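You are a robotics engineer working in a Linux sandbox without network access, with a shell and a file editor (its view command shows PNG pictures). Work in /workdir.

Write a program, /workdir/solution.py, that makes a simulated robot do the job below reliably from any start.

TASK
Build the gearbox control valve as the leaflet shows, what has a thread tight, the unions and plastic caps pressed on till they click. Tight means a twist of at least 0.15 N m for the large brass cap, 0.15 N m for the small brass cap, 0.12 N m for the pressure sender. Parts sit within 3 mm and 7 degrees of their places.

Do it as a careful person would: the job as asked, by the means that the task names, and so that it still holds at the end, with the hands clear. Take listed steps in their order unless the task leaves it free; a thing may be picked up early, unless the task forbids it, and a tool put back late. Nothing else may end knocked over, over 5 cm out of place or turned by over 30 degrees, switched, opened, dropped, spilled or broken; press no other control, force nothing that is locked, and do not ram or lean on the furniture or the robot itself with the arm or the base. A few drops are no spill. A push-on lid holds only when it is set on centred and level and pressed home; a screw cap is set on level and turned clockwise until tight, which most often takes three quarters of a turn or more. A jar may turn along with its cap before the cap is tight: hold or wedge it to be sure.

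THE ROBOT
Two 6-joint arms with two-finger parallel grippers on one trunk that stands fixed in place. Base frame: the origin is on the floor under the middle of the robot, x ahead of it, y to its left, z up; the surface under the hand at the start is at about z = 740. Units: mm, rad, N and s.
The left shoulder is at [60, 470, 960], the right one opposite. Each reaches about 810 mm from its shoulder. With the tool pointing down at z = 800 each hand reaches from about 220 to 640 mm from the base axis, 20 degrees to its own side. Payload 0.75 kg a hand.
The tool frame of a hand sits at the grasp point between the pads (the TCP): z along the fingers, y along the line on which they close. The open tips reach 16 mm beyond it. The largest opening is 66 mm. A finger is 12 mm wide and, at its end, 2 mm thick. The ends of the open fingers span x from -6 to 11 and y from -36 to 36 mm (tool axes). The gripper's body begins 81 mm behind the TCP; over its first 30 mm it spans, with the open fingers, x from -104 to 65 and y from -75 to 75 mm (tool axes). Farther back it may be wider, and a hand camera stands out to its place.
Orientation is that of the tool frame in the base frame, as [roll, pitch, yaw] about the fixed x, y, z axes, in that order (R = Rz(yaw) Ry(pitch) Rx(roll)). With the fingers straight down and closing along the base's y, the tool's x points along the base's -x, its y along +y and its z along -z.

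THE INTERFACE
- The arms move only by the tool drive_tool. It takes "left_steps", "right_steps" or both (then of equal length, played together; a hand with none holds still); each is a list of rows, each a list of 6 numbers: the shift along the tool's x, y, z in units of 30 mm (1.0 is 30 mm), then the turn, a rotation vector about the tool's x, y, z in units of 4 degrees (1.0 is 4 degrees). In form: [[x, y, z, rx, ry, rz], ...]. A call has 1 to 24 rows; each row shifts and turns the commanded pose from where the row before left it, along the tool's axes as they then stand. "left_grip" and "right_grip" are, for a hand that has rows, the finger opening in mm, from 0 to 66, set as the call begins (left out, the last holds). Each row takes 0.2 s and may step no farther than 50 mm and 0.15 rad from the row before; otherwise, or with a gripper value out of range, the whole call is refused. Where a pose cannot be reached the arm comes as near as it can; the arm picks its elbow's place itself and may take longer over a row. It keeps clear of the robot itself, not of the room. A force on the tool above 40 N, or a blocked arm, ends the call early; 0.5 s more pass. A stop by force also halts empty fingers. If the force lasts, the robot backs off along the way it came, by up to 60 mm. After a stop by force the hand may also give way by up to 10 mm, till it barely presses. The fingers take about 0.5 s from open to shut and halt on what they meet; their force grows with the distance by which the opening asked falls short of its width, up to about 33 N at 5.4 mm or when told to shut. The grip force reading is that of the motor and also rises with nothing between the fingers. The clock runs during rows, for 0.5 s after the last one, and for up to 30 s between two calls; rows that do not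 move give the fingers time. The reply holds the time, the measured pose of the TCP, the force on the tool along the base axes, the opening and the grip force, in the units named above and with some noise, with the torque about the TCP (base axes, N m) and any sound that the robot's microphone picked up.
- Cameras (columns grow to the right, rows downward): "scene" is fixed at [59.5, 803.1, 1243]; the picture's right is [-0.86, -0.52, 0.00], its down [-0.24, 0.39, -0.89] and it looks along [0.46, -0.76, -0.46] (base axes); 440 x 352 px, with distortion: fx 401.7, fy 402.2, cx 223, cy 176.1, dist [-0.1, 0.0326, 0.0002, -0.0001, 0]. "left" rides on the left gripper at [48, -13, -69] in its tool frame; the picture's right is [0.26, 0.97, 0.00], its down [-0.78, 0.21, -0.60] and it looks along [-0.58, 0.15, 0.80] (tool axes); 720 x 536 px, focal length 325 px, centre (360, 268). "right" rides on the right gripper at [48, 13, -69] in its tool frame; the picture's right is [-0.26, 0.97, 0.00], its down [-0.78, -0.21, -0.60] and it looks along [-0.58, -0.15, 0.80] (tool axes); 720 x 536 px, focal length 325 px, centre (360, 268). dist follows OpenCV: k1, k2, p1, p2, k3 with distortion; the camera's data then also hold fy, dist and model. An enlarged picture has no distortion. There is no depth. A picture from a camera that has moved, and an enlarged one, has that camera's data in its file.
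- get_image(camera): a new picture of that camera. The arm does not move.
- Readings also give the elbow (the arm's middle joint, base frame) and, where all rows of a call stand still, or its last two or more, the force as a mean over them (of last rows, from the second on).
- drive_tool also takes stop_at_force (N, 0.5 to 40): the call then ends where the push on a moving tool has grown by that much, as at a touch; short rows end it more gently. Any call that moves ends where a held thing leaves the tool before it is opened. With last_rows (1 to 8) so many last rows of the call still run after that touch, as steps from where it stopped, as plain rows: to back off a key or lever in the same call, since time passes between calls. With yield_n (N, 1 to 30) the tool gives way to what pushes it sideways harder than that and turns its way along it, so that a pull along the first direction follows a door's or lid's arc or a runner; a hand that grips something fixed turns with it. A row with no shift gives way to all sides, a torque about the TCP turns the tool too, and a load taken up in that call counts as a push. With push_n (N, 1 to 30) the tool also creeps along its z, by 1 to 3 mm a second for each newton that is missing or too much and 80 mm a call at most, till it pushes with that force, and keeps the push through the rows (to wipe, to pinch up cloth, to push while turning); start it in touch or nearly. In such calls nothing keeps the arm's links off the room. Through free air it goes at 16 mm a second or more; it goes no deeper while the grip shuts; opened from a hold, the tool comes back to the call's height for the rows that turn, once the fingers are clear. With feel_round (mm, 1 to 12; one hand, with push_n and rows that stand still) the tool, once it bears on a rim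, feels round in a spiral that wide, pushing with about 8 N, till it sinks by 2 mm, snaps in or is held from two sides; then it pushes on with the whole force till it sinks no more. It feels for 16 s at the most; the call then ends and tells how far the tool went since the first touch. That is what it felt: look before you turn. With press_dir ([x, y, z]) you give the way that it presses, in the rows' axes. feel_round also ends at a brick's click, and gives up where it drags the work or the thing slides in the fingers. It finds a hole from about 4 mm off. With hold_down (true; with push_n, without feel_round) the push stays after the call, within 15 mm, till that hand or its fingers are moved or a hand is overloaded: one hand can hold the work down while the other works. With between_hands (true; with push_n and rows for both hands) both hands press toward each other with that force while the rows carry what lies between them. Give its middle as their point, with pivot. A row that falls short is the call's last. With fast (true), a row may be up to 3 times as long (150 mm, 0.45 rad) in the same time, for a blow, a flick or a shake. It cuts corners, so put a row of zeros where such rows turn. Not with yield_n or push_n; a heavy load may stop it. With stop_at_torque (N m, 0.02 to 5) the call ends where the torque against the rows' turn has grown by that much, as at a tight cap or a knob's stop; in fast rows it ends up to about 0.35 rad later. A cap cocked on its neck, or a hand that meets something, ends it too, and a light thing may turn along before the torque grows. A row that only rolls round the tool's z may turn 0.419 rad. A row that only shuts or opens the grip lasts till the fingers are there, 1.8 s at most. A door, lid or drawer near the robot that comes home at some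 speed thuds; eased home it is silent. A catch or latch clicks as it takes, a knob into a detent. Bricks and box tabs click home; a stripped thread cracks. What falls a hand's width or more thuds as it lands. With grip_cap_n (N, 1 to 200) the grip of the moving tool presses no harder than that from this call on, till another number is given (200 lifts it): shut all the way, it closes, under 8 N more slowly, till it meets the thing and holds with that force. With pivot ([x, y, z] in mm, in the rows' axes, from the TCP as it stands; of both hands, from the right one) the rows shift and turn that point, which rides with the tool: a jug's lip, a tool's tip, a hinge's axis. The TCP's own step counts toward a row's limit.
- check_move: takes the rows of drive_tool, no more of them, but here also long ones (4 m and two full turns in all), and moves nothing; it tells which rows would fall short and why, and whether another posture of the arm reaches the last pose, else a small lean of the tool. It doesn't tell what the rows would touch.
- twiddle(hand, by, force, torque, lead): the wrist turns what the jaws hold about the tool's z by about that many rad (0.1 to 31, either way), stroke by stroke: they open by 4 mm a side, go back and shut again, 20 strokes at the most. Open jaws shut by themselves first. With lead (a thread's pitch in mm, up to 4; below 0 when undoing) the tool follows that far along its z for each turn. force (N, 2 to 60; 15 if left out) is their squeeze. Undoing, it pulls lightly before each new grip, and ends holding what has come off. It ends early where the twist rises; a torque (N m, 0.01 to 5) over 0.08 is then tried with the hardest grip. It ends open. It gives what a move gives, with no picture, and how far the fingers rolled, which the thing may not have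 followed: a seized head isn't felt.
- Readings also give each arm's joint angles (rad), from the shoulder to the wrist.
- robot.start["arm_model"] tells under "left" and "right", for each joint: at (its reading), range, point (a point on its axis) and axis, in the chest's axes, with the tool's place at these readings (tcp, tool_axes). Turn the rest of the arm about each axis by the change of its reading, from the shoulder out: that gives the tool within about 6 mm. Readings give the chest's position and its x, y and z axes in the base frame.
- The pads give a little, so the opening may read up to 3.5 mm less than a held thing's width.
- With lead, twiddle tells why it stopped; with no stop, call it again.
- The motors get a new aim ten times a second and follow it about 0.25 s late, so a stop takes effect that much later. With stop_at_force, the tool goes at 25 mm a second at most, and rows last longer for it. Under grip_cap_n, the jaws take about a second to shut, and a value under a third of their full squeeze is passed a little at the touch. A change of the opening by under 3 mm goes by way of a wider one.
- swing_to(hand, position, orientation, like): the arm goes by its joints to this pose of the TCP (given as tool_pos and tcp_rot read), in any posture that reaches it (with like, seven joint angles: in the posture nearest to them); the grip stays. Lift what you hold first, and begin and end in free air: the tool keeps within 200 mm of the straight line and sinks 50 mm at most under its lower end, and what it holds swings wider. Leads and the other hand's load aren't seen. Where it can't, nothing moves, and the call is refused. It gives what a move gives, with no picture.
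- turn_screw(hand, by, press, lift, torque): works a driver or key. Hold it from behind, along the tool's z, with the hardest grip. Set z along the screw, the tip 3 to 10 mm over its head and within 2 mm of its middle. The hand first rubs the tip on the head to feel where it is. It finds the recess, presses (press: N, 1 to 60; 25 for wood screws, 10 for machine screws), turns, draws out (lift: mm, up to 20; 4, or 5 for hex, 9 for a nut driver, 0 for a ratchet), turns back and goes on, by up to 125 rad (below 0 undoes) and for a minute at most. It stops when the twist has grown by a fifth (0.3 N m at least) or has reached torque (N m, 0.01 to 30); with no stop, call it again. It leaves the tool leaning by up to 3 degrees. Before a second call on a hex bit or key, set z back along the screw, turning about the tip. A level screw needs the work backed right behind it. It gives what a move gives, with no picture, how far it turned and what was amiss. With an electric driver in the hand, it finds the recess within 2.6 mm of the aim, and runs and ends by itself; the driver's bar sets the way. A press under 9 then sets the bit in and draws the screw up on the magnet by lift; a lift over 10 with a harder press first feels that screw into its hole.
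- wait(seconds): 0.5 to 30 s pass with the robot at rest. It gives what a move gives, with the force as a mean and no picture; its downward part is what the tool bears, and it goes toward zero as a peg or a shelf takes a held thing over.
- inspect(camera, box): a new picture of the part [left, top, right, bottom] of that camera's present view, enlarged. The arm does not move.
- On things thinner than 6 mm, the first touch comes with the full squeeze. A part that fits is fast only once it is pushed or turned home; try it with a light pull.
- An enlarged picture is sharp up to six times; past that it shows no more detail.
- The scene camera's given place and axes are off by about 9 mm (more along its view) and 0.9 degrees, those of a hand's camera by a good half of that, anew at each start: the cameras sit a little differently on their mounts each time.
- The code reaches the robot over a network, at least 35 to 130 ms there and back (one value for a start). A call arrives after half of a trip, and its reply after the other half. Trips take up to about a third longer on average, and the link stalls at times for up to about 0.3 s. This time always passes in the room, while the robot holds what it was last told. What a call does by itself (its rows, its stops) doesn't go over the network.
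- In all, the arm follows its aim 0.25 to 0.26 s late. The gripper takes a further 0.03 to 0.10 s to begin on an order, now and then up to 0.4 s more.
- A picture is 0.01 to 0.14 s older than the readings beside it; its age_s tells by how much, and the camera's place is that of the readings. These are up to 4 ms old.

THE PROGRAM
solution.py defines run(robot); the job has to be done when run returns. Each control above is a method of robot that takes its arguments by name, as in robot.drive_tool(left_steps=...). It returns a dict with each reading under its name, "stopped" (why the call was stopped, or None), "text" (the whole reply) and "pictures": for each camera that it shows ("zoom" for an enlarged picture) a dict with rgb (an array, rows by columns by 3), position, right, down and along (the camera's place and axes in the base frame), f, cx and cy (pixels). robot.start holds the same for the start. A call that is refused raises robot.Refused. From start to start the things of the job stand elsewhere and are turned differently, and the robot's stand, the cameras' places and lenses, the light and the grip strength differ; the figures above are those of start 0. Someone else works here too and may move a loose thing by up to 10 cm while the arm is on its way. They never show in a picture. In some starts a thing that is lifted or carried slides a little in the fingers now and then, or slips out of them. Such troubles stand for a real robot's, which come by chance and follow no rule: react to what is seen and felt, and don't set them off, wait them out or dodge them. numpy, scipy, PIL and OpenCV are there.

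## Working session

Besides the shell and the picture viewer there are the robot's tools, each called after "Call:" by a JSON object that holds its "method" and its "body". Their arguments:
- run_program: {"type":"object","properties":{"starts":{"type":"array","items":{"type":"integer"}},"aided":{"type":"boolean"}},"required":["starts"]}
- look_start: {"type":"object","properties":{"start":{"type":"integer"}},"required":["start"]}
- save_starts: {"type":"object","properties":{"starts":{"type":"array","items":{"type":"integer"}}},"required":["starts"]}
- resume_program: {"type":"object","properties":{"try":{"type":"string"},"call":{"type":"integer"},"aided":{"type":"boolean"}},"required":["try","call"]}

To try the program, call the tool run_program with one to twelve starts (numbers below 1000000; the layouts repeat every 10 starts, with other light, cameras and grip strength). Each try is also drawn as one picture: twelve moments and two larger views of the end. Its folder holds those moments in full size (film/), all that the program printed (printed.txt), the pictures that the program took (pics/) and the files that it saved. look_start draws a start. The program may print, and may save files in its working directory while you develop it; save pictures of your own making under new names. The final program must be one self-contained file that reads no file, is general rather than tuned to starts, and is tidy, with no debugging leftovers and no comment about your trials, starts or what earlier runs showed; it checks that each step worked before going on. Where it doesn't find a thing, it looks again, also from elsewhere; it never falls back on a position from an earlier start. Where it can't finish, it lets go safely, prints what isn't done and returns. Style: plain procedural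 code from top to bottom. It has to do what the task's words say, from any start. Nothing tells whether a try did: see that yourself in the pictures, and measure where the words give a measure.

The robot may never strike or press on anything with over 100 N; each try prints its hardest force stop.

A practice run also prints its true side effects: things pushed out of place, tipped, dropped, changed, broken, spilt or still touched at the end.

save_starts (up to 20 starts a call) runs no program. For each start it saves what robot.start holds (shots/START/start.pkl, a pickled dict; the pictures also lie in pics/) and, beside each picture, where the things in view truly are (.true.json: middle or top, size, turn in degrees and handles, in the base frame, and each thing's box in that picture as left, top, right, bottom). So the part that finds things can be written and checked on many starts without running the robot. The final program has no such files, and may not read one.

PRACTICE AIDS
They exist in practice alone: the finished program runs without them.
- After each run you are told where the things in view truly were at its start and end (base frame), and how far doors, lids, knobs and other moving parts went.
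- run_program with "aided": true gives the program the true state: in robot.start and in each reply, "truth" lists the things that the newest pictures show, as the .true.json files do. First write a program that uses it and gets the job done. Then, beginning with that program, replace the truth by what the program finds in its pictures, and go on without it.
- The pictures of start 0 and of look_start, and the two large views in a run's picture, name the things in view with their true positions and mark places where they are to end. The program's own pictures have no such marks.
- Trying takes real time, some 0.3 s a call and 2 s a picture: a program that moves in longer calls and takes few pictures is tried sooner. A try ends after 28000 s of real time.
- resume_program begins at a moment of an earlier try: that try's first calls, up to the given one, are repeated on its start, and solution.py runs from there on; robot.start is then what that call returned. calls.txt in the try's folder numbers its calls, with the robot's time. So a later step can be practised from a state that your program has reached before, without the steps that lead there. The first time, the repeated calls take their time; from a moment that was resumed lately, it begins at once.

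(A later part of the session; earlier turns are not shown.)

View /workdir/m.png

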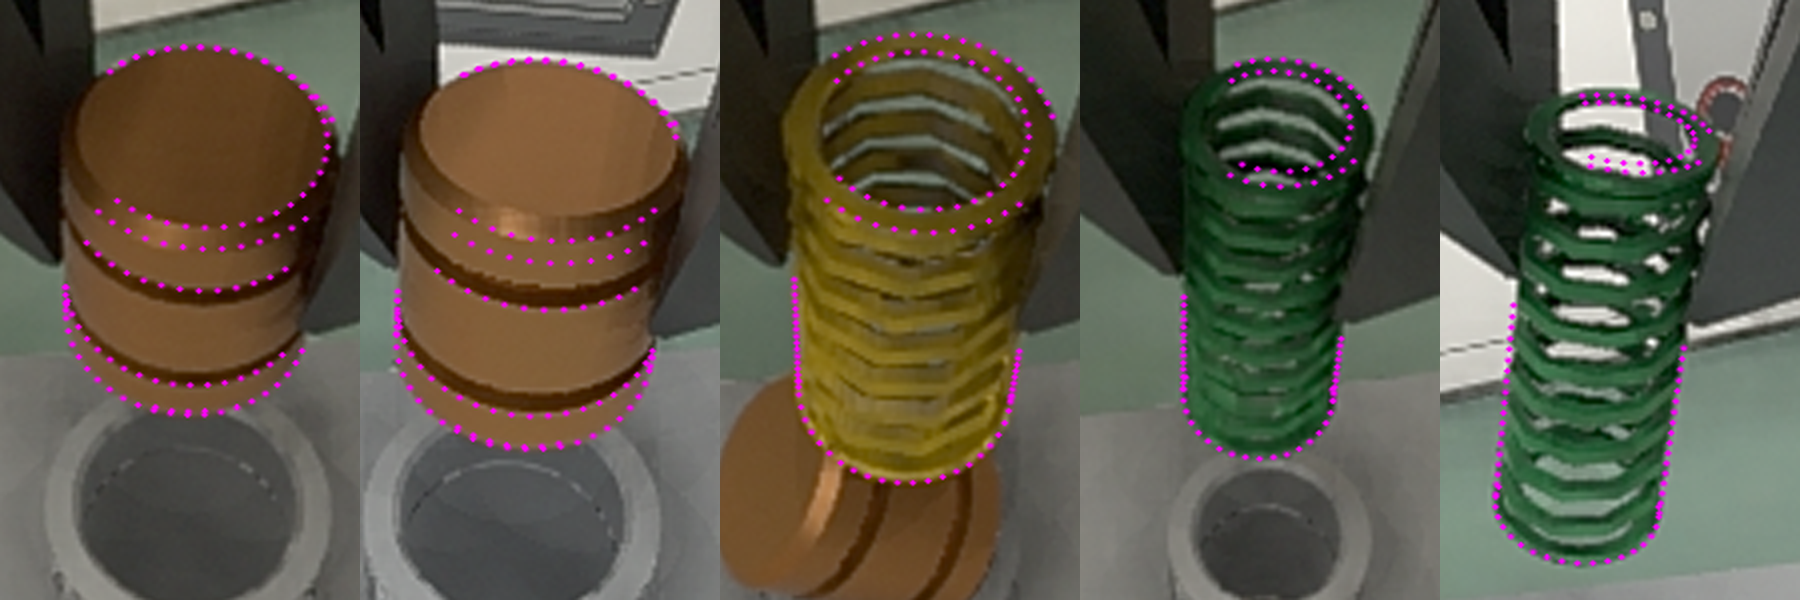

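```bash
cd /workdir && ls -la . src dev && cat build.sh && cat src/10_arm.py
```

```text
.:
total 5780
drwxr-xr-x  9 agent agent    4096 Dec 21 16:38 .
drwxr-xr-x 22 root  root     4096 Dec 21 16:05 ..
drwxr-xr-x  2 agent agent    4096 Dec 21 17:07 __pycache__
-rwxr-xr-x  1 agent agent     217 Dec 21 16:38 build.sh
drwxr-xr-x  2 agent agent    4096 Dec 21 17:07 dev
-rw-r--r--  1 agent agent  880996 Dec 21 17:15 m.png
-rw-r--r--  1 agent agent 2830440 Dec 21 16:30 m2.png
-rw-r--r--  1 agent agent 2099196 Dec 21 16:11 m_scene.png
-rw-r--r--  1 agent agent     511 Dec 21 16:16 mont.py
drwxr-xr-x  2 agent agent    4096 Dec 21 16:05 pics
drwxr-xr-x 20 agent agent    4096 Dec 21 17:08 runs
drwxr-xr-x 22 agent agent    4096 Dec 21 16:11 shots
-rw-r--r--  1 agent agent   42528 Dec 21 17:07 solution.py
drwxr-xr-x  2 agent agent    4096 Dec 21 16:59 src
drwxr-xr-x  3 agent agent    4096 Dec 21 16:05 start0
-rw-r--r--  1 agent agent    1213 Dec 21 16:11 tab.py

dev:
total 277608
drwxr-xr-x 2 agent agent      4096 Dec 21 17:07 .
drwxr-xr-x 9 agent agent      4096 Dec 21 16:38 ..
-rw-r--r-- 1 agent agent       517 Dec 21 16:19 an1.py
-rw-r--r-- 1 agent agent       776 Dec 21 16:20 an2.py
-rw-r--r-- 1 agent agent       821 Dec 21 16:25 an3.py
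-rw-r--r-- 1 agent agent      2102 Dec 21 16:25 an4.py
-rw-r--r-- 1 agent agent       468 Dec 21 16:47 an5.py
-rw-r--r-- 1 agent agent      1129 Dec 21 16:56 an6.py
-rw-r--r-- 1 agent agent      1213 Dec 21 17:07 an7.py
-rw-r--r-- 1 agent agent    328231 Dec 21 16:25 ba1.pkl
-rw-r--r-- 1 agent agent      3587 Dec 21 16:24 ba1.py
-rw-r--r-- 1 agent agent    125218 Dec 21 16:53 ba2.pkl
-rw-r--r-- 1 agent agent      2325 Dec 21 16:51 ba2.py
-rw-r--r-- 1 agent agent       827 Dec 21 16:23 data.py
-rw-r--r-- 1 agent agent      3341 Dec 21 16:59 devlib.py
-rw-r--r-- 1 agent agent      1253 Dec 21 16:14 e1.py
-rw-r--r-- 1 agent agent       503 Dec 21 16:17 e2.py
-rw-r--r-- 1 agent agent      1689 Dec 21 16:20 e3.py
-rw-r--r-- 1 agent agent      1096 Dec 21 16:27 e4.py
-rw-r--r-- 1 agent agent      1519 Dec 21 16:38 e5.py
-rw-r--r-- 1 agent agent       893 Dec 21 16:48 e6.py
-rw-r--r-- 1 agent agent      3887 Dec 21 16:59 e7.py
-rw-r--r-- 1 agent agent      1514 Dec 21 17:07 e8.py
-rw-r--r-- 1 agent agent      2892 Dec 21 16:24 edge.py
-rw-r--r-- 1 agent agent      1136 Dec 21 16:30 fing1.py
-rw-r--r-- 1 agent agent      3502 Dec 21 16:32 fing2.py
-rw-r--r-- 1 agent agent       980 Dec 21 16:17 fk.py
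-rw-r--r-- 1 agent agent      1501 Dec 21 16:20 kin.py
-rw-r--r-- 1 agent agent      2415 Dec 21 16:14 lib0.py
-rw-r--r-- 1 agent agent      1382 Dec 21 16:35 off.py
-rw-r--r-- 1 agent agent      1211 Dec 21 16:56 prof1.py
-rw-r--r-- 1 agent agent       643 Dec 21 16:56 prof2.py
-rw-r--r-- 1 agent agent      1455 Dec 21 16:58 reach.py
-rw-r--r-- 1 agent agent       900 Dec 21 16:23 rect.py
-rw-r--r-- 1 agent agent      1561 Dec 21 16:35 t1.py
-rw-r--r-- 1 agent agent 283670674 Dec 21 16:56 zoom.pkl

src:
total 56
drwxr-xr-x 2 agent agent  4096 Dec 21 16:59 .
drwxr-xr-x 9 agent agent  4096 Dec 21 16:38 ..
-rw-r--r-- 1 agent agent 10464 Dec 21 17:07 10_arm.py
-rw-r--r-- 1 agent agent 17568 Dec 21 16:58 20_see.py
-rw-r--r-- 1 agent agent  3678 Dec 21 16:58 30_survey.py
-rw-r--r-- 1 agent agent  5360 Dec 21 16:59 40_parts.py
-rw-r--r-- 1 agent agent   603 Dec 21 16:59 50_handle.py
#!/bin/bash
# build.sh [experiment]
cd /workdir
if [ -z "$1" ]; then cat src/*.py > solution.py; else cat src/[1-8]*.py dev/devlib.py dev/$1.py > solution.py; fi
python3 -m py_compile solution.py && wc -l solution.py
"""Builds the gearbox control valve.

Units are mm, rad and N, except where a name says degrees. Poses are (position, rotation matrix) in the
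base frame. The joint readings are off by some degrees, so both arms first calibrate themselves on the
valve block, the two boards and their own fingertips; all later poses are true ones.
"""
import cv2
import numpy as np
from scipy.optimize import least_squares
from scipy.spatial.transform import Rotation

HANDS = ("left", "right")
UP = np.array([0.0, 0.0, 1.0])
TABLE_Z = 740.0


class Trouble(Exception):
    """A step did not work."""


# ---------------------------------------------------------------- arm geometry

SHOULDER = {"left": np.array([60.0, 470.0, 960.0]), "right": np.array([60.0, -470.0, 960.0])}
UPPER_ARM, FOREARM, HAND_LENGTH = np.array([59.55, 0.0, 300.0]), 300.0, 199.8
JOINT_SIGN = {"left": np.array([-1, 1, 1, -1, 1, -1]), "right": np.ones(6)}
FULL_REACH = 592.0
ARM = {}


def rot_z(angle):
    c, s = np.cos(angle), np.sin(angle)
    return np.array([[c, -s, 0], [s, c, 0], [0, 0, 1.0]])


def rot_y(angle):
    c, s = np.cos(angle), np.sin(angle)
    return np.array([[c, 0, s], [0, 1.0, 0], [-s, 0, c]])


def rot(vector):
    return cv2.Rodrigues(np.asarray(vector, float))[0]


def rot_vector(R):
    return Rotation.from_matrix(R).as_rotvec()


def leaning(yaw, lean):
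    """Fingers down, but leaning so that they point away along yaw (both in degrees)."""
    return rot_z(np.radians(yaw)) @ rot_y(-np.radians(lean)) @ np.diag([-1.0, 1.0, -1.0])


def bearing(hand, point):
    """Direction from the shoulder to a point, in degrees."""
    return np.degrees(np.arctan2(point[1] - SHOULDER[hand][1], point[0] - SHOULDER[hand][0]))


def forward(hand, q):
    upper = rot_z(q[0]) @ rot_y(q[1])
    fore = upper @ rot_y(q[2])
    R = fore @ rot_z(q[3]) @ rot_y(q[4]) @ rot_z(q[5])
    return SHOULDER[hand] + upper @ UPPER_ARM + fore[:, 2] * FOREARM + R[:, 2] * HAND_LENGTH, R


def jacobian(hand, q):
    upper = rot_z(q[0]) @ rot_y(q[1])
    fore = upper @ rot_y(q[2])
    rolled = fore @ rot_z(q[3])
    along = (rolled @ rot_y(q[4]))[:, 2]
    wrist = along * HAND_LENGTH
    elbow = wrist + fore[:, 2] * FOREARM
    shoulder = elbow + upper @ UPPER_ARM
    axes = np.array([UP, upper[:, 1], upper[:, 1], fore[:, 2], rolled[:, 1], along])
    return np.vstack([np.cross(axes, [shoulder, shoulder, elbow, wrist, wrist, wrist]).T, axes.T])


def stretch(hand, p, R):
    """Distance from the shoulder to the wrist."""
    return np.linalg.norm(p - R[:, 2] * HAND_LENGTH - SHOULDER[hand])


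def inverse(hand, p, R):
    wrist = p - R[:, 2] * HAND_LENGTH - SHOULDER[hand]
    upper, kink = np.linalg.norm(UPPER_ARM), np.arctan2(UPPER_ARM[0], UPPER_ARM[2])
    bend = np.arccos(np.clip((wrist @ wrist - upper**2 - FOREARM**2) / (2 * upper * FOREARM), -1, 0.993))
    base = np.arctan2(wrist[1], wrist[0])
    lift = np.arctan2(np.hypot(wrist[0], wrist[1]), wrist[2]) - kink
    lift -= np.arctan2(FOREARM * np.sin(bend), upper + FOREARM * np.cos(bend))
    M = (rot_z(base) @ rot_y(lift + bend + kink)).T @ R
    return np.array([base, lift, bend + kink, np.arctan2(M[1, 2], M[0, 2]), np.arccos(np.clip(M[2, 2], -1, 1)),
                     np.arctan2(M[2, 1], -M[2, 0])])


def gravity_load(q):
    """Rough torque of the arm's own weight on each joint, in N m."""
    upper, fore = q[1] + 0.196, q[1] + q[2]
    outward = np.sin(fore) * np.cos(q[4]) + np.cos(fore) * np.sin(q[4]) * np.cos(q[3])
    pitch = np.cos(fore) * np.sin(q[4]) + np.sin(fore) * np.cos(q[4]) * np.cos(q[3])
    elbow = 3.7 * np.sin(fore) + 0.8 * outward
    return np.array([0, 6.0 * np.sin(upper) + elbow, elbow, -0.8 * np.sin(fore) * np.sin(q[4]) * np.sin(q[3]), 0.8 * pitch, 0])


def true_joints(q, errors):
    """errors: 6 joint offsets, 6 sags per N m, then the camera mount's turn and shift."""
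    return q + errors[:6] + errors[6:12] * gravity_load(q)


def true_pose(hand, q=None):
    return forward(hand, true_joints(ARM[hand]["q"] if q is None else q, ARM[hand]["errors"]))


def joints_for(hand, p, R):
    """The joint readings at which the tool truly has this pose."""
    wanted = q = inverse(hand, p, R)
    for _ in range(3):
        q = q + wanted - true_joints(q, ARM[hand]["errors"])
    return q


def refined_joints(hand, q, pose, trust):
    """Joint angles near q that agree with a read pose, which has more digits."""
    p, R = forward(hand, q)
    weight = np.array([16, 16, 16, 1500, 1500, 1500])
    miss = np.r_[pose[0] - p, rot_vector(pose[1] @ R.T)] * weight
    A = np.vstack([jacobian(hand, q) * weight[:, None], np.eye(6) * trust])
    return q + np.linalg.lstsq(A, np.r_[miss, np.zeros(6)], rcond=None)[0]


def note_readings(reply):
    for hand in HANDS:
        q = np.array(reply[hand + "_joint angles"])[[0, 1, 3, 4, 5, 6]] * JOINT_SIGN[hand]
        pose = np.array(reply[hand + "_tool_pos"]), Rotation.from_euler("xyz", reply[hand + "_tcp_rot"]).as_matrix()
        ARM[hand].update(q=refined_joints(hand, q, pose, 2500), width=reply[hand + "_width"])


def awkwardness(hand, p, R):
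    """Above 0 where the arm is overstretched or its wrist nearly straight or twisted far round."""
    q = inverse(hand, p, R)
    return max((stretch(hand, p, R) - FULL_REACH) / 50, 0.33 - q[4], abs(q[3]) - 2.0, abs(q[5]) - 2.7)


# ---------------------------------------------------------------- moving

def begin_arms(start):
    for hand in HANDS:
        p, R = forward(hand, np.array(start["arm_model"][hand]["at"])[[0, 1, 3, 4, 5, 6]] * JOINT_SIGN[hand])
        picture = start["pictures"][hand]
        ARM[hand] = {"errors": np.zeros(18), "command": (p, R), "heading": np.zeros(6),
                     "mount": (R.T @ (picture["position"] - p), R.T @ camera_axes(picture))}
    note_readings(start)


def joint_lag(q, heading):
    """Friction keeps each joint behind its command, by an amount that depends on the way it is going."""
    load = gravity_load(q)[1]
    lag = -heading * np.array([2.5, 0, 5.5, 1.5, 2.5, 2.5])
    lag[1] = 1.5 * load - 19 if heading[1] > 0 else 4.2 * load - 2
    return lag / 1000


def drive(robot, hand, rows, grip=None, **options):
    if grip is not None:
        options[hand + "_grip"] = float(np.clip(grip, 0, 66))
    for first in range(0, len(rows), 24):
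        reply = robot.drive_tool(**{hand + "_steps": rows[first:first + 24]}, **options)
        note_readings(reply)
        if reply["stopped"]:
            break
    if reply["stopped"] or "push_n" in options:
        arm = ARM[hand]
        arm["command"] = forward(hand, arm["q"] - joint_lag(arm["q"], arm["heading"]))
    return reply


def send(robot, hand, commands, rest=1, **options):
    """Drives through a list of commanded poses."""
    p, R = ARM[hand]["command"]
    rows = []
    for p_next, R_next in commands:
        turn = rot_vector(R.T @ R_next)
        parts = int(max(np.linalg.norm(p_next - p) / 48, np.linalg.norm(turn) / 0.14)) + 1
        shift = (p_next - p) / parts
        for _ in range(parts):
            rows.append((R.T @ shift / 30).tolist() + (np.degrees(turn) / parts / 4).tolist())
            R = R @ rot(turn / parts)
        p = p_next
    ARM[hand]["command"] = p, R
    return drive(robot, hand, rows + [[0.0] * 6] * rest, **options)


def follow(robot, hand, path, free=True, **options):
    """Moves through a list of joint readings. In free air, what is missed at the end corrects the next move."""
    arm = ARM[hand]
    last, commands = arm["q"].copy(), []
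    for q in path:
        moves = np.abs(q - last) > np.array([0.5, 1.5, 2, 3, 3, 3]) / 1000
        arm["heading"] = np.where(moves, np.sign(q - last), arm["heading"])
        last[moves] = q[moves]
        commands.append(forward(hand, q - joint_lag(q, arm["heading"])))
    reply = send(robot, hand, commands, **options)
    if free:
        if reply["stopped"]:
            raise Trouble(f"the {hand} arm was stopped: {reply['stopped']}")
        (p, R), (p_meant, R_meant) = forward(hand, arm["q"]), forward(hand, path[-1])
        arm["command"] = arm["command"][0] + 0.7 * (p - p_meant), rot(0.6 * rot_vector(R @ R_meant.T)) @ arm["command"][1]
    return reply


def line(hand, start, end, step=20.0):
    turn = rot_vector(start[1].T @ end[1])
    count = int(max(np.linalg.norm(end[0] - start[0]) / step, np.linalg.norm(turn) / 0.09)) + 1
    return [joints_for(hand, start[0] + (end[0] - start[0]) * k / count, start[1] @ rot(turn * k / count)) for k in range(1, count + 1)]


def move(robot, hand, pose, step=20.0, **options):
    """A straight line to a true pose."""
    return follow(robot, hand, line(hand, true_pose(hand), pose, step), **options)


def travel(robot, hand, pose, height=0.0, **options):
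    """A long way to a true pose: up to a height, across by turning the joints evenly, and down."""
    start = true_pose(hand)
    first, last = [(np.r_[p[:2], max(p[2], height)], R) for p, R in (start, pose)]
    path = line(hand, start, first) if first[0][2] > start[0][2] + 3 else [ARM[hand]["q"]]
    q_first, q_last = path[-1], joints_for(hand, *last)
    count = int(max(np.linalg.norm(last[0] - first[0]) / 36, np.abs(q_last - q_first).max() / 0.11)) + 2
    for share in np.linspace(0, 1, count + 1)[1:]:
        p, R = true_pose(hand, q_first + (q_last - q_first) * share)
        path.append(joints_for(hand, np.r_[p[:2], max(p[2], min(first[0][2], last[0][2]))], R))
    if last[0][2] > pose[0][2]:
        path += line(hand, last, pose)
    return follow(robot, hand, path, **options)


def nudge(robot, hand, point, shift, rows=1, **options):
    """Shifts a point of the tool (in its frame) a little. The elbow sticks most, so the wrist moves in its place."""
    arm = ARM[hand]
    J = jacobian(hand, true_joints(arm["q"], arm["errors"]))
    J[:3] += np.cross(J[3:].T, true_pose(hand)[1] @ point).T
    A = np.vstack([J[:3] / 0.05, J[3:] / 0.01, np.diag([1, 1, 2000, 10, 10, 10])])
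    change = np.linalg.lstsq(A, np.r_[np.asarray(shift) / 0.05, np.zeros(9)], rcond=None)[0]
    start = inverse(hand, *arm["command"]) + joint_lag(arm["q"], arm["heading"])
    arm["heading"] = np.where(np.abs(change) > np.array([0.3, 2.5, 5, 3, 2, 3]) / 1000, np.sign(change), arm["heading"])
    start -= joint_lag(arm["q"], arm["heading"])
    return send(robot, hand, [forward(hand, start + change * k / rows) for k in range(1, rows + 1)], rest=0, **options)


def place_of(hand, point):
    p, R = true_pose(hand)
    return p + R @ point
```

```bash
cd /workdir && cat src/20_see.py
```

```text
# ---------------------------------------------------------------- fitting edge models to pictures
# An edge model is (points, tangents, polarity). Polarity +1 means that the picture is brighter to the
# right of the tangent, -1 darker, 0 either.

def camera_axes(picture):
    u, _, v = np.linalg.svd(np.array([picture["right"], picture["down"], picture["along"]]).T)
    return u @ v


def camera_mount(hand, errors=None):
    errors = ARM[hand]["errors"] if errors is None else errors
    p, R = ARM[hand]["mount"]
    return p + errors[15:18], rot(errors[12:15]) @ R


def camera_pose(view, errors=None):
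    errors = ARM[view["hand"]]["errors"] if errors is None else errors
    return compose(forward(view["hand"], true_joints(view["q"], errors)), camera_mount(view["hand"], errors))


def compose(outer, inner):
    return outer[0] + outer[1] @ inner[0], outer[1] @ inner[1]


def relative(frame, pose):
    return frame[1].T @ (pose[0] - frame[0]), frame[1].T @ pose[1]


def make_view(hand, picture):
    mount_p, mount_R = ARM[hand]["mount"]
    R = camera_axes(picture) @ mount_R.T
    rgb = picture["rgb"].astype(np.float32)
    return {"hand": hand, "q": refined_joints(hand, ARM[hand]["q"], (picture["position"] - R @ mount_p, R), 200), "width": ARM[hand]["width"],
            "f": picture["f"], "centre": np.array([picture["cx"], picture["cy"]]) - 0.5, "rgb": rgb,
            "smooth": cv2.GaussianBlur(rgb, (0, 0), 0.8)}


def look(robot, hand):
    view = make_view(hand, robot.get_image(camera=hand)["pictures"][hand])
    view["hidden"] = finger_mask(view)
    return view


def project(view, pose, points):
    """Pixels and depths of a thing's points; pose is the thing's pose in the camera's frame."""
    seen = points @ pose[1].T + pose[0]
    depth = np.maximum(seen[:, 2], 1.0)
    return seen[:, :2] / depth[:, None] * view["f"] + view["centre"], depth


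def segment(a, b, count, polarity=0):
    a, b = np.array(a, float), np.array(b, float)
    points = a + np.outer((np.arange(count) + 0.5) / count, b - a)
    return points, np.tile((b - a) / np.linalg.norm(b - a), (count, 1)), np.full(count, polarity)


def circle(centre, radius, count, polarity=0):
    a = np.arange(count) * 2 * np.pi / count
    return centre + radius * np.c_[np.cos(a), np.sin(a), 0 * a], np.c_[-np.sin(a), np.cos(a), 0 * a], np.full(count, polarity)


def joined(edges):
    return tuple(np.concatenate(column) for column in zip(*edges))


def some(edges, keep):
    return tuple(column[keep] for column in edges)


def outline(view, pose, edges):
    """The edges that fall in the free part of the picture, with their pixels and normals there."""
    pixels, depth = project(view, pose, edges[0])
    height, width = view["rgb"].shape[:2]
    keep = (depth > 15) & (pixels > 4).all(1) & (pixels < [width - 5, height - 5]).all(1)
    if "hidden" in view:
        keep[keep] = ~view["hidden"][pixels[keep, 1].astype(int), pixels[keep, 0].astype(int)]
    edges, pixels = some(edges, keep), pixels[keep]
    tangent = project(view, pose, edges[0] + 0.1 * edges[1])[0] - pixels
    tangent /= np.linalg.norm(tangent, axis=1)[:, None] + 1e-12
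    return edges, pixels, np.c_[-tangent[:, 1], tangent[:, 0]]


def sample(image, pixels):
    pixels = pixels.astype(np.float32)
    return cv2.remap(image, pixels[..., 0], pixels[..., 1], cv2.INTER_LINEAR, borderMode=cv2.BORDER_REPLICATE)


def nearest_edges(view, pixels, normals, polarity, reach):
    """Distance along each normal to the best edge within reach, and that edge's strength."""
    steps = np.arange(-reach - 1, reach + 1.01, 0.5)
    line = pixels[:, None] + normals[:, None] * steps[None, :, None]
    aside = np.c_[-normals[:, 1], normals[:, 0]][:, None]
    profile = sum(sample(view["smooth"], line + aside * k) for k in (-1, 0, 1)) / 3
    slope, steps = profile[:, 2:] - profile[:, :-2], steps[1:-1]
    strength = np.where(polarity[:, None] == 0, np.sqrt((slope**2).mean(2) + 3 * slope.var(2)), slope.mean(2) * polarity[:, None])
    middle = strength[:, 1:-1]
    peak = (middle >= strength[:, 2:]) & (middle > strength[:, :-2])
    merit = peak * np.sqrt(np.maximum(middle, 0)) * np.exp(-0.5 * (steps[1:-1] / (0.8 * reach))**2)
    best, row = merit.argmax(1) + 1, np.arange(len(pixels))
    a, b, c = strength[row, best - 1], strength[row, best], strength[row, best + 1]
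    return steps[best] + np.clip(0.25 * (a - c) / np.minimum(a - 2 * b + c, -1e-6), -0.5, 0.5), b * (merit.max(1) > 0)


def nudged(pose, change):
    """A pose shifted and turned in its own axes."""
    return pose[0] + pose[1] @ change[:3], pose[1] @ rot(change[3:])


def difference(pose, other):
    p, R = relative(pose, other)
    return np.r_[p, rot_vector(R)]


def fit_edges(shots, pose, doubt, reaches, expected=None):
    """Fits a thing's pose. shots are (view, camera pose, edge model as a function of the camera's place in the
    thing's frame); doubt is how far the six pose values may lie from the expected ones, in the thing's axes.
    Returns the pose, the share and the number of edge points that agree, and their information matrix."""
    expected = pose if expected is None else expected
    stiffness = np.diag(1 / np.array(doubt, float)**2)
    share, count, information = 0.0, 0, np.zeros((6, 6))
    for reach in reaches:
        matches, total = [], 0
        for view, camera, model in shots:
            edges, pixels, normals = outline(view, relative(camera, pose), model(relative(pose, camera)[0]))
            total += len(pixels)
            if len(pixels):
                distance, strength = nearest_edges(view, pixels, normals, edges[2], reach)
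                good = strength > 2.0
                matches.append((view, camera, edges[0][good], (pixels + normals * distance[:, None])[good], normals[good]))
        if sum(len(match[2]) for match in matches) < 8:
            return pose, 0.0, 0, np.zeros((6, 6))
        for _ in range(4):
            misses, slopes = [], []
            for view, camera, points, found, normals in matches:
                p, R = relative(camera, pose)
                pixels, depth = project(view, (p, R), points)
                pull = np.c_[normals * view["f"], -((pixels - view["centre"]) * normals).sum(1)] / depth[:, None] @ R
                misses.append(((found - pixels) * normals).sum(1))
                slopes.append(np.c_[pull, np.cross(points, pull)])
            miss, slope = np.concatenate(misses), np.vstack(slopes)
            weight = 1 / (1 + (miss / max(0.4, reach / 4))**2) / max(1.0, reach / 3)**2
            information = slope.T @ (slope * weight[:, None])
            pull = slope.T @ (miss * weight) + stiffness @ difference(pose, expected)
            pose = nudged(pose, np.linalg.solve(information + stiffness, pull))
        count = int((np.abs(miss) < 0.9).sum())
        share = count / total
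    return pose, share, count, information


# ---------------------------------------------------------------- the fingers as the camera sees them

def finger_edges(width, eye):
    edges = []
    for side in (-1, 1):
        near, far, back, outer, outer_end = [
            (x, side * (width / 2 + y), z)
            for x, y, z in ((8.55, -0.04, 16), (-1.6, -0.04, 16), (-18.96, 4.84, -32.85), (8.14, 1.91, 16), (15.05, 16.88, -17.85))]
        edges.append(segment(outer, outer_end, 25, -side))
        if width / 2 - side * eye[1] > 6:
            edges += [segment(far, back, 25, side), some(segment(near, far, 10, side), slice(1, -1))]
    return joined(edges)


def finger_mask(view):
    """The pixels that the fingers cover, and a little more."""
    mask = np.zeros(view["rgb"].shape[:2], np.uint8)
    tool = relative(camera_mount(view["hand"]), (np.zeros(3), np.eye(3)))
    tip = [(8.55, 0, 16), (-1.6, 0, 16), (8.14, 1.9, 16), (-30, 8, -64), (21, 30, -48), (20, 4, -40)]
    knuckle = [(20, 1, -40), (27, 3, -48), (27, 40, -48), (22, 60, -60), (25, 1, -66), (-30, 8, -64), (-30, 60, -64)]
    for side in (-1, 1):
        for corners in (tip, knuckle):
            points = np.array([(x, side * (view["width"] / 2 + y), z) for x, y, z in corners])
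            pixels = np.clip(project(view, tool, points)[0], -20000, 20000)
            cv2.fillConvexPoly(mask, cv2.convexHull(pixels.astype(np.int32)), 1)
    margin = 2 * int(3 * view["f"] / 325) + 1
    return cv2.dilate(mask, np.ones((margin, margin), np.uint8)) > 0


def fit_fingers(views):
    """The tool's pose in the camera's frame, from pictures of the fingers at different openings."""
    nominal = relative(ARM[views[0]["hand"]]["mount"], (np.zeros(3), np.eye(3)))
    shifts = np.mgrid[-16:17:2, -14:15:1, -16:17:2].reshape(3, -1).T
    score = np.zeros(len(shifts))
    for view in views:
        light = cv2.GaussianBlur(np.log(view["rgb"].mean(2) + 10), (0, 0), 2.5)
        gradient = np.dstack([cv2.Sobel(light, -1, 1, 0), cv2.Sobel(light, -1, 0, 1)])
        edges, _, normals = outline(view, nominal, finger_edges(view["width"], ARM[view["hand"]]["mount"][0]))
        pixels = project(view, nominal, (edges[0] + shifts[:, None]).reshape(-1, 3))[0].reshape(len(shifts), -1, 2)
        score += (sample(gradient, pixels) * normals * edges[2][:, None]).sum((1, 2))
    origin = (np.zeros(3), np.eye(3))
    shots = [(view, origin, lambda eye, width=view["width"]: finger_edges(width, eye)) for view in views]
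    guess = nudged(nominal, np.r_[shifts[score.argmax()], 0, 0, 0])
    return fit_edges(shots, guess, [8, 8, 8, 0.01, 0.01, 0.01], (10, 6, 3, 2), nominal)


# ---------------------------------------------------------------- the block and the boards
# Their frames lie on their top faces, with x along the block's front to its right end and y to the rear.

BLOCK_HEIGHT, BOARD_HEIGHT = 56.0, 18.0
PORTS = {  # x, y, height of the rim, radius of the bore
    "spool": (-70, -12, 0, 11.2), "in": (0, -25, 0, 8.75), "out": (52, -25, 0, 6.15), "sender": (76, 22, 0, 7.15),
    "large": (-26, 22, 8, 10.2), "small": (28, 23, 8, 7.2)}
BOARD_SIZE = {"left board": (100.0, 100.0), "right board": (100.0, 100.0)}
FIXTURE_HEIGHT = {"block": BLOCK_HEIGHT, "left board": BOARD_HEIGHT, "right board": BOARD_HEIGHT}
FIXTURES = {}  # x, y, z, yaw of each
SIGHTINGS = []
FILLED = set()


def fixture_pose(name, values=None):
    values = FIXTURES[name] if values is None else values
    return values[:3], rot_z(values[3])


def block_edges(eye):
    edges = [circle(np.array([x, y, z]), radius, 28, 1) for port, (x, y, z, radius) in PORTS.items() if port not in FILLED]
    edges += [segment((-50, -45, 0), (90, -45, 0), 30), segment((95, -40, 0), (95, 40, 0), 20),
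              segment((90, 45, 0), (-90, 45, 0), 36), segment((-95, 40, 0), (-95, -20, 0), 16)]
    if eye[1] < -65:
        label = [(-23.9, -45, -31.5), (76, -45, -31.5), (76, -45, -11.85), (-23.9, -45, -11.85)]
        edges += [segment(label[k], label[(k + 1) % 4], 5 if k % 2 else 14, 1) for k in range(4)]
    return joined(edges)


def board_edges(name, eye):
    x, y = BOARD_SIZE[name]
    corners = [(-x, -y, 0), (x, -y, 0), (x, y, 0), (-x, y, 0)]
    return joined([some(segment(corners[k], corners[(k + 1) % 4], 50), slice(3, -3)) for k in range(4)])


def fixture_model(name):
    return block_edges if name == "block" else lambda eye: board_edges(name, eye)


def from_above(view, image, height, corner, size, cell):
    """A picture resampled on a level grid (rows along x), and where that is in plain view."""
    x, y = np.meshgrid(corner[0] + cell * np.arange(size[0]), corner[1] + cell * np.arange(size[1]), indexing="ij")
    world = relative(camera_pose(view), (np.zeros(3), np.eye(3)))
    pixels, depth = project(view, world, np.c_[x.ravel(), y.ravel(), np.full(x.size, height)])
    pixels = np.clip(pixels, -50, 2000).reshape(*x.shape, 2)
    seen = (depth.reshape(x.shape) > 20) & (pixels > 2).all(2) & (pixels < np.array(image.shape[1::-1]) - 3).all(2)
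    return sample(image, pixels), seen & (sample(view["hidden"].astype(np.float32), pixels) < 0.5)


def tint(view):
    """Logarithms of red and blue against green, relative to the table's colour."""
    light = np.log(view["smooth"] + 4) - np.log(ARM[view["hand"]]["table colour"] + 4)
    return light[..., 0] - light[..., 1], light[..., 2] - light[..., 1]


def fixture_guesses(view, name):
    """The likeliest places of a board (a wooden square) or of the block (six dark holes) in a picture."""
    cell, half = 2.0, 66
    corner, size = (250, -550 if name == "right board" else -200), (260, 420)
    height = TABLE_Z + FIXTURE_HEIGHT[name]
    red, blue = tint(view)
    if name == "block":
        light = np.log(view["rgb"].mean(2) + 4)
        top, seen = from_above(view, light, height, corner, size, cell)
        grey = from_above(view, ((red > 0.08) & (red < 0.45) & (blue > -0.1)).astype(np.float32), height, corner, size, cell)[0]
        pits = cv2.morphologyEx(cv2.GaussianBlur(top, (0, 0), 1.2), cv2.MORPH_BLACKHAT, np.ones((15, 15), np.uint8))
        evidence = cv2.dilate(np.minimum(cv2.GaussianBlur(pits, (0, 0), 1.5), 0.6) * seen, np.ones((3, 3), np.uint8))
        evidence *= cv2.blur(grey, (15, 15))
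    else:
        wood, seen = from_above(view, ((red > 0.3) & (red < 0.85) & (blue < -0.1)).astype(np.float32), height, corner, size, cell)
        evidence = (2 * wood - 1) * seen
    x, y = np.mgrid[-half:half + 1, -half:half + 1] * cell
    guesses = []
    for yaw in np.radians(np.arange(-150, -29, 4) if name == "block" else np.arange(-134, -45, 4)):
        along, across = np.cos(yaw) * x + np.sin(yaw) * y, np.cos(yaw) * y - np.sin(yaw) * x
        for scale in (0.92, 1.0, 1.08):
            if name == "block":
                shape = sum(np.hypot(along - scale * px, across - scale * py) < 3 for px, py, _, _ in PORTS.values())
                shape = shape / shape.sum() - 1.0 * (inside := (np.abs(along) < 90) & (np.abs(across) < 40)) / inside.sum()
            else:
                out = np.maximum(np.abs(along) - scale * BOARD_SIZE[name][0], np.abs(across) - scale * BOARD_SIZE[name][1])
                shape = 1.0 * (out < 0) - 2.0 * ((out > 0) & (out < 16))
            score = cv2.filter2D(evidence.astype(np.float32), -1, shape.astype(np.float32), borderType=cv2.BORDER_CONSTANT)
            if name != "block":
                side = corner[1] + cell * np.arange(size[1]) > 100
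                score[:, side != (name == "left board")] = -1e9
            i, j = np.unravel_index(score.argmax(), score.shape)
            eye = camera_pose(view)[0]
            place = eye + (np.array([corner[0] + cell * i, corner[1] + cell * j, height]) - eye) / scale
            guesses.append((score[i, j], (place, rot_z(yaw))))
    return [pose for _, pose in sorted(guesses, key=lambda guess: -guess[0])[:8]]


def sight_fixture(view, name, loose=False):
    """Fits the block or a board in a picture and keeps the result for the calibration. True if it was found."""
    camera = camera_pose(view)
    shots = [(view, camera, fixture_model(name))]
    if loose or name not in FIXTURES:
        fits = [fit_edges(shots, guess, [20, 20, 20, 0.1, 0.1, 0.1], (14, 10, 6, 3, 2)) for guess in fixture_guesses(view, name)]
    else:
        fits = [fit_edges(shots, fixture_pose(name), [4, 4, 4, 0.03, 0.03, 0.03], reaches) for reaches in ((10, 6, 3, 2), (4, 2, 2))]
    pose, share, count, information = max(fits, key=lambda fit: fit[2])
    if share < 0.6 or count < (110 if name == "block" else 80):
        return False
    if name not in FIXTURES:
        FIXTURES[name] = np.r_[pose[0][:2], TABLE_Z + FIXTURE_HEIGHT[name], np.arctan2(pose[1][1, 0], pose[1][0, 0])]
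    SIGHTINGS.append({"hand": view["hand"], "q": view["q"], "name": name, "pose": relative(camera, pose),
                      "weight": weight_of(information, [0.15, 0.15, 0.15, 0.002, 0.002, 0.001])})
    return True


def weight_of(information, floor):
    """The matrix that turns a pose difference into residuals, trusting no value to less than its floor."""
    covariance = np.linalg.inv(information + 1e-6 * np.eye(6)) + np.diag(np.square(floor))
    return np.linalg.cholesky(np.linalg.inv(covariance)).T


def calibrate():
    """Solves for the errors of both arms and the places of the fixtures from all sightings so far."""
    names = list(FIXTURES)
    usual = np.r_[np.zeros(6), 0, 0, 0.0003, 0.0045, 0.002, 0, np.zeros(6)]
    spread = np.r_[0.03, 0.02, 0.02, 0.06, 0.03, 0.06, 1e-5, 0.0003, 0.0006, 0.003, 0.003, 1e-5, [0.008] * 3, [8] * 3]

    def residuals(x):
        errors = dict(zip(HANDS, x[:36].reshape(2, 18)))
        places = dict(zip(names, x[36:].reshape(-1, 4)))
        out = [(errors[hand] - usual) / spread for hand in HANDS]
        out += [[(places[name][2] - TABLE_Z - FIXTURE_HEIGHT[name]) / 0.3] for name in names]
        for hand in HANDS:
            tool, weight = ARM[hand]["fingers"]
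            out.append(weight @ difference(tool, relative(camera_mount(hand, errors[hand]), (np.zeros(3), np.eye(3)))))
        for seen in SIGHTINGS:
            predicted = relative(camera_pose(seen, errors[seen["hand"]]), fixture_pose(seen["name"], places[seen["name"]]))
            miss = seen["weight"] @ difference(seen["pose"], predicted)
            out.append(miss / (1 + miss @ miss / 25)**0.25)
        return np.concatenate(out)

    x = np.concatenate([ARM[hand]["errors"] for hand in HANDS] + [FIXTURES[name] for name in names])
    x = least_squares(residuals, x, x_scale="jac", max_nfev=12).x
    for k, hand in enumerate(HANDS):
        ARM[hand]["errors"] = x[18 * k:18 * k + 18]
    FIXTURES.update(zip(names, x[36:].reshape(-1, 4)))
```

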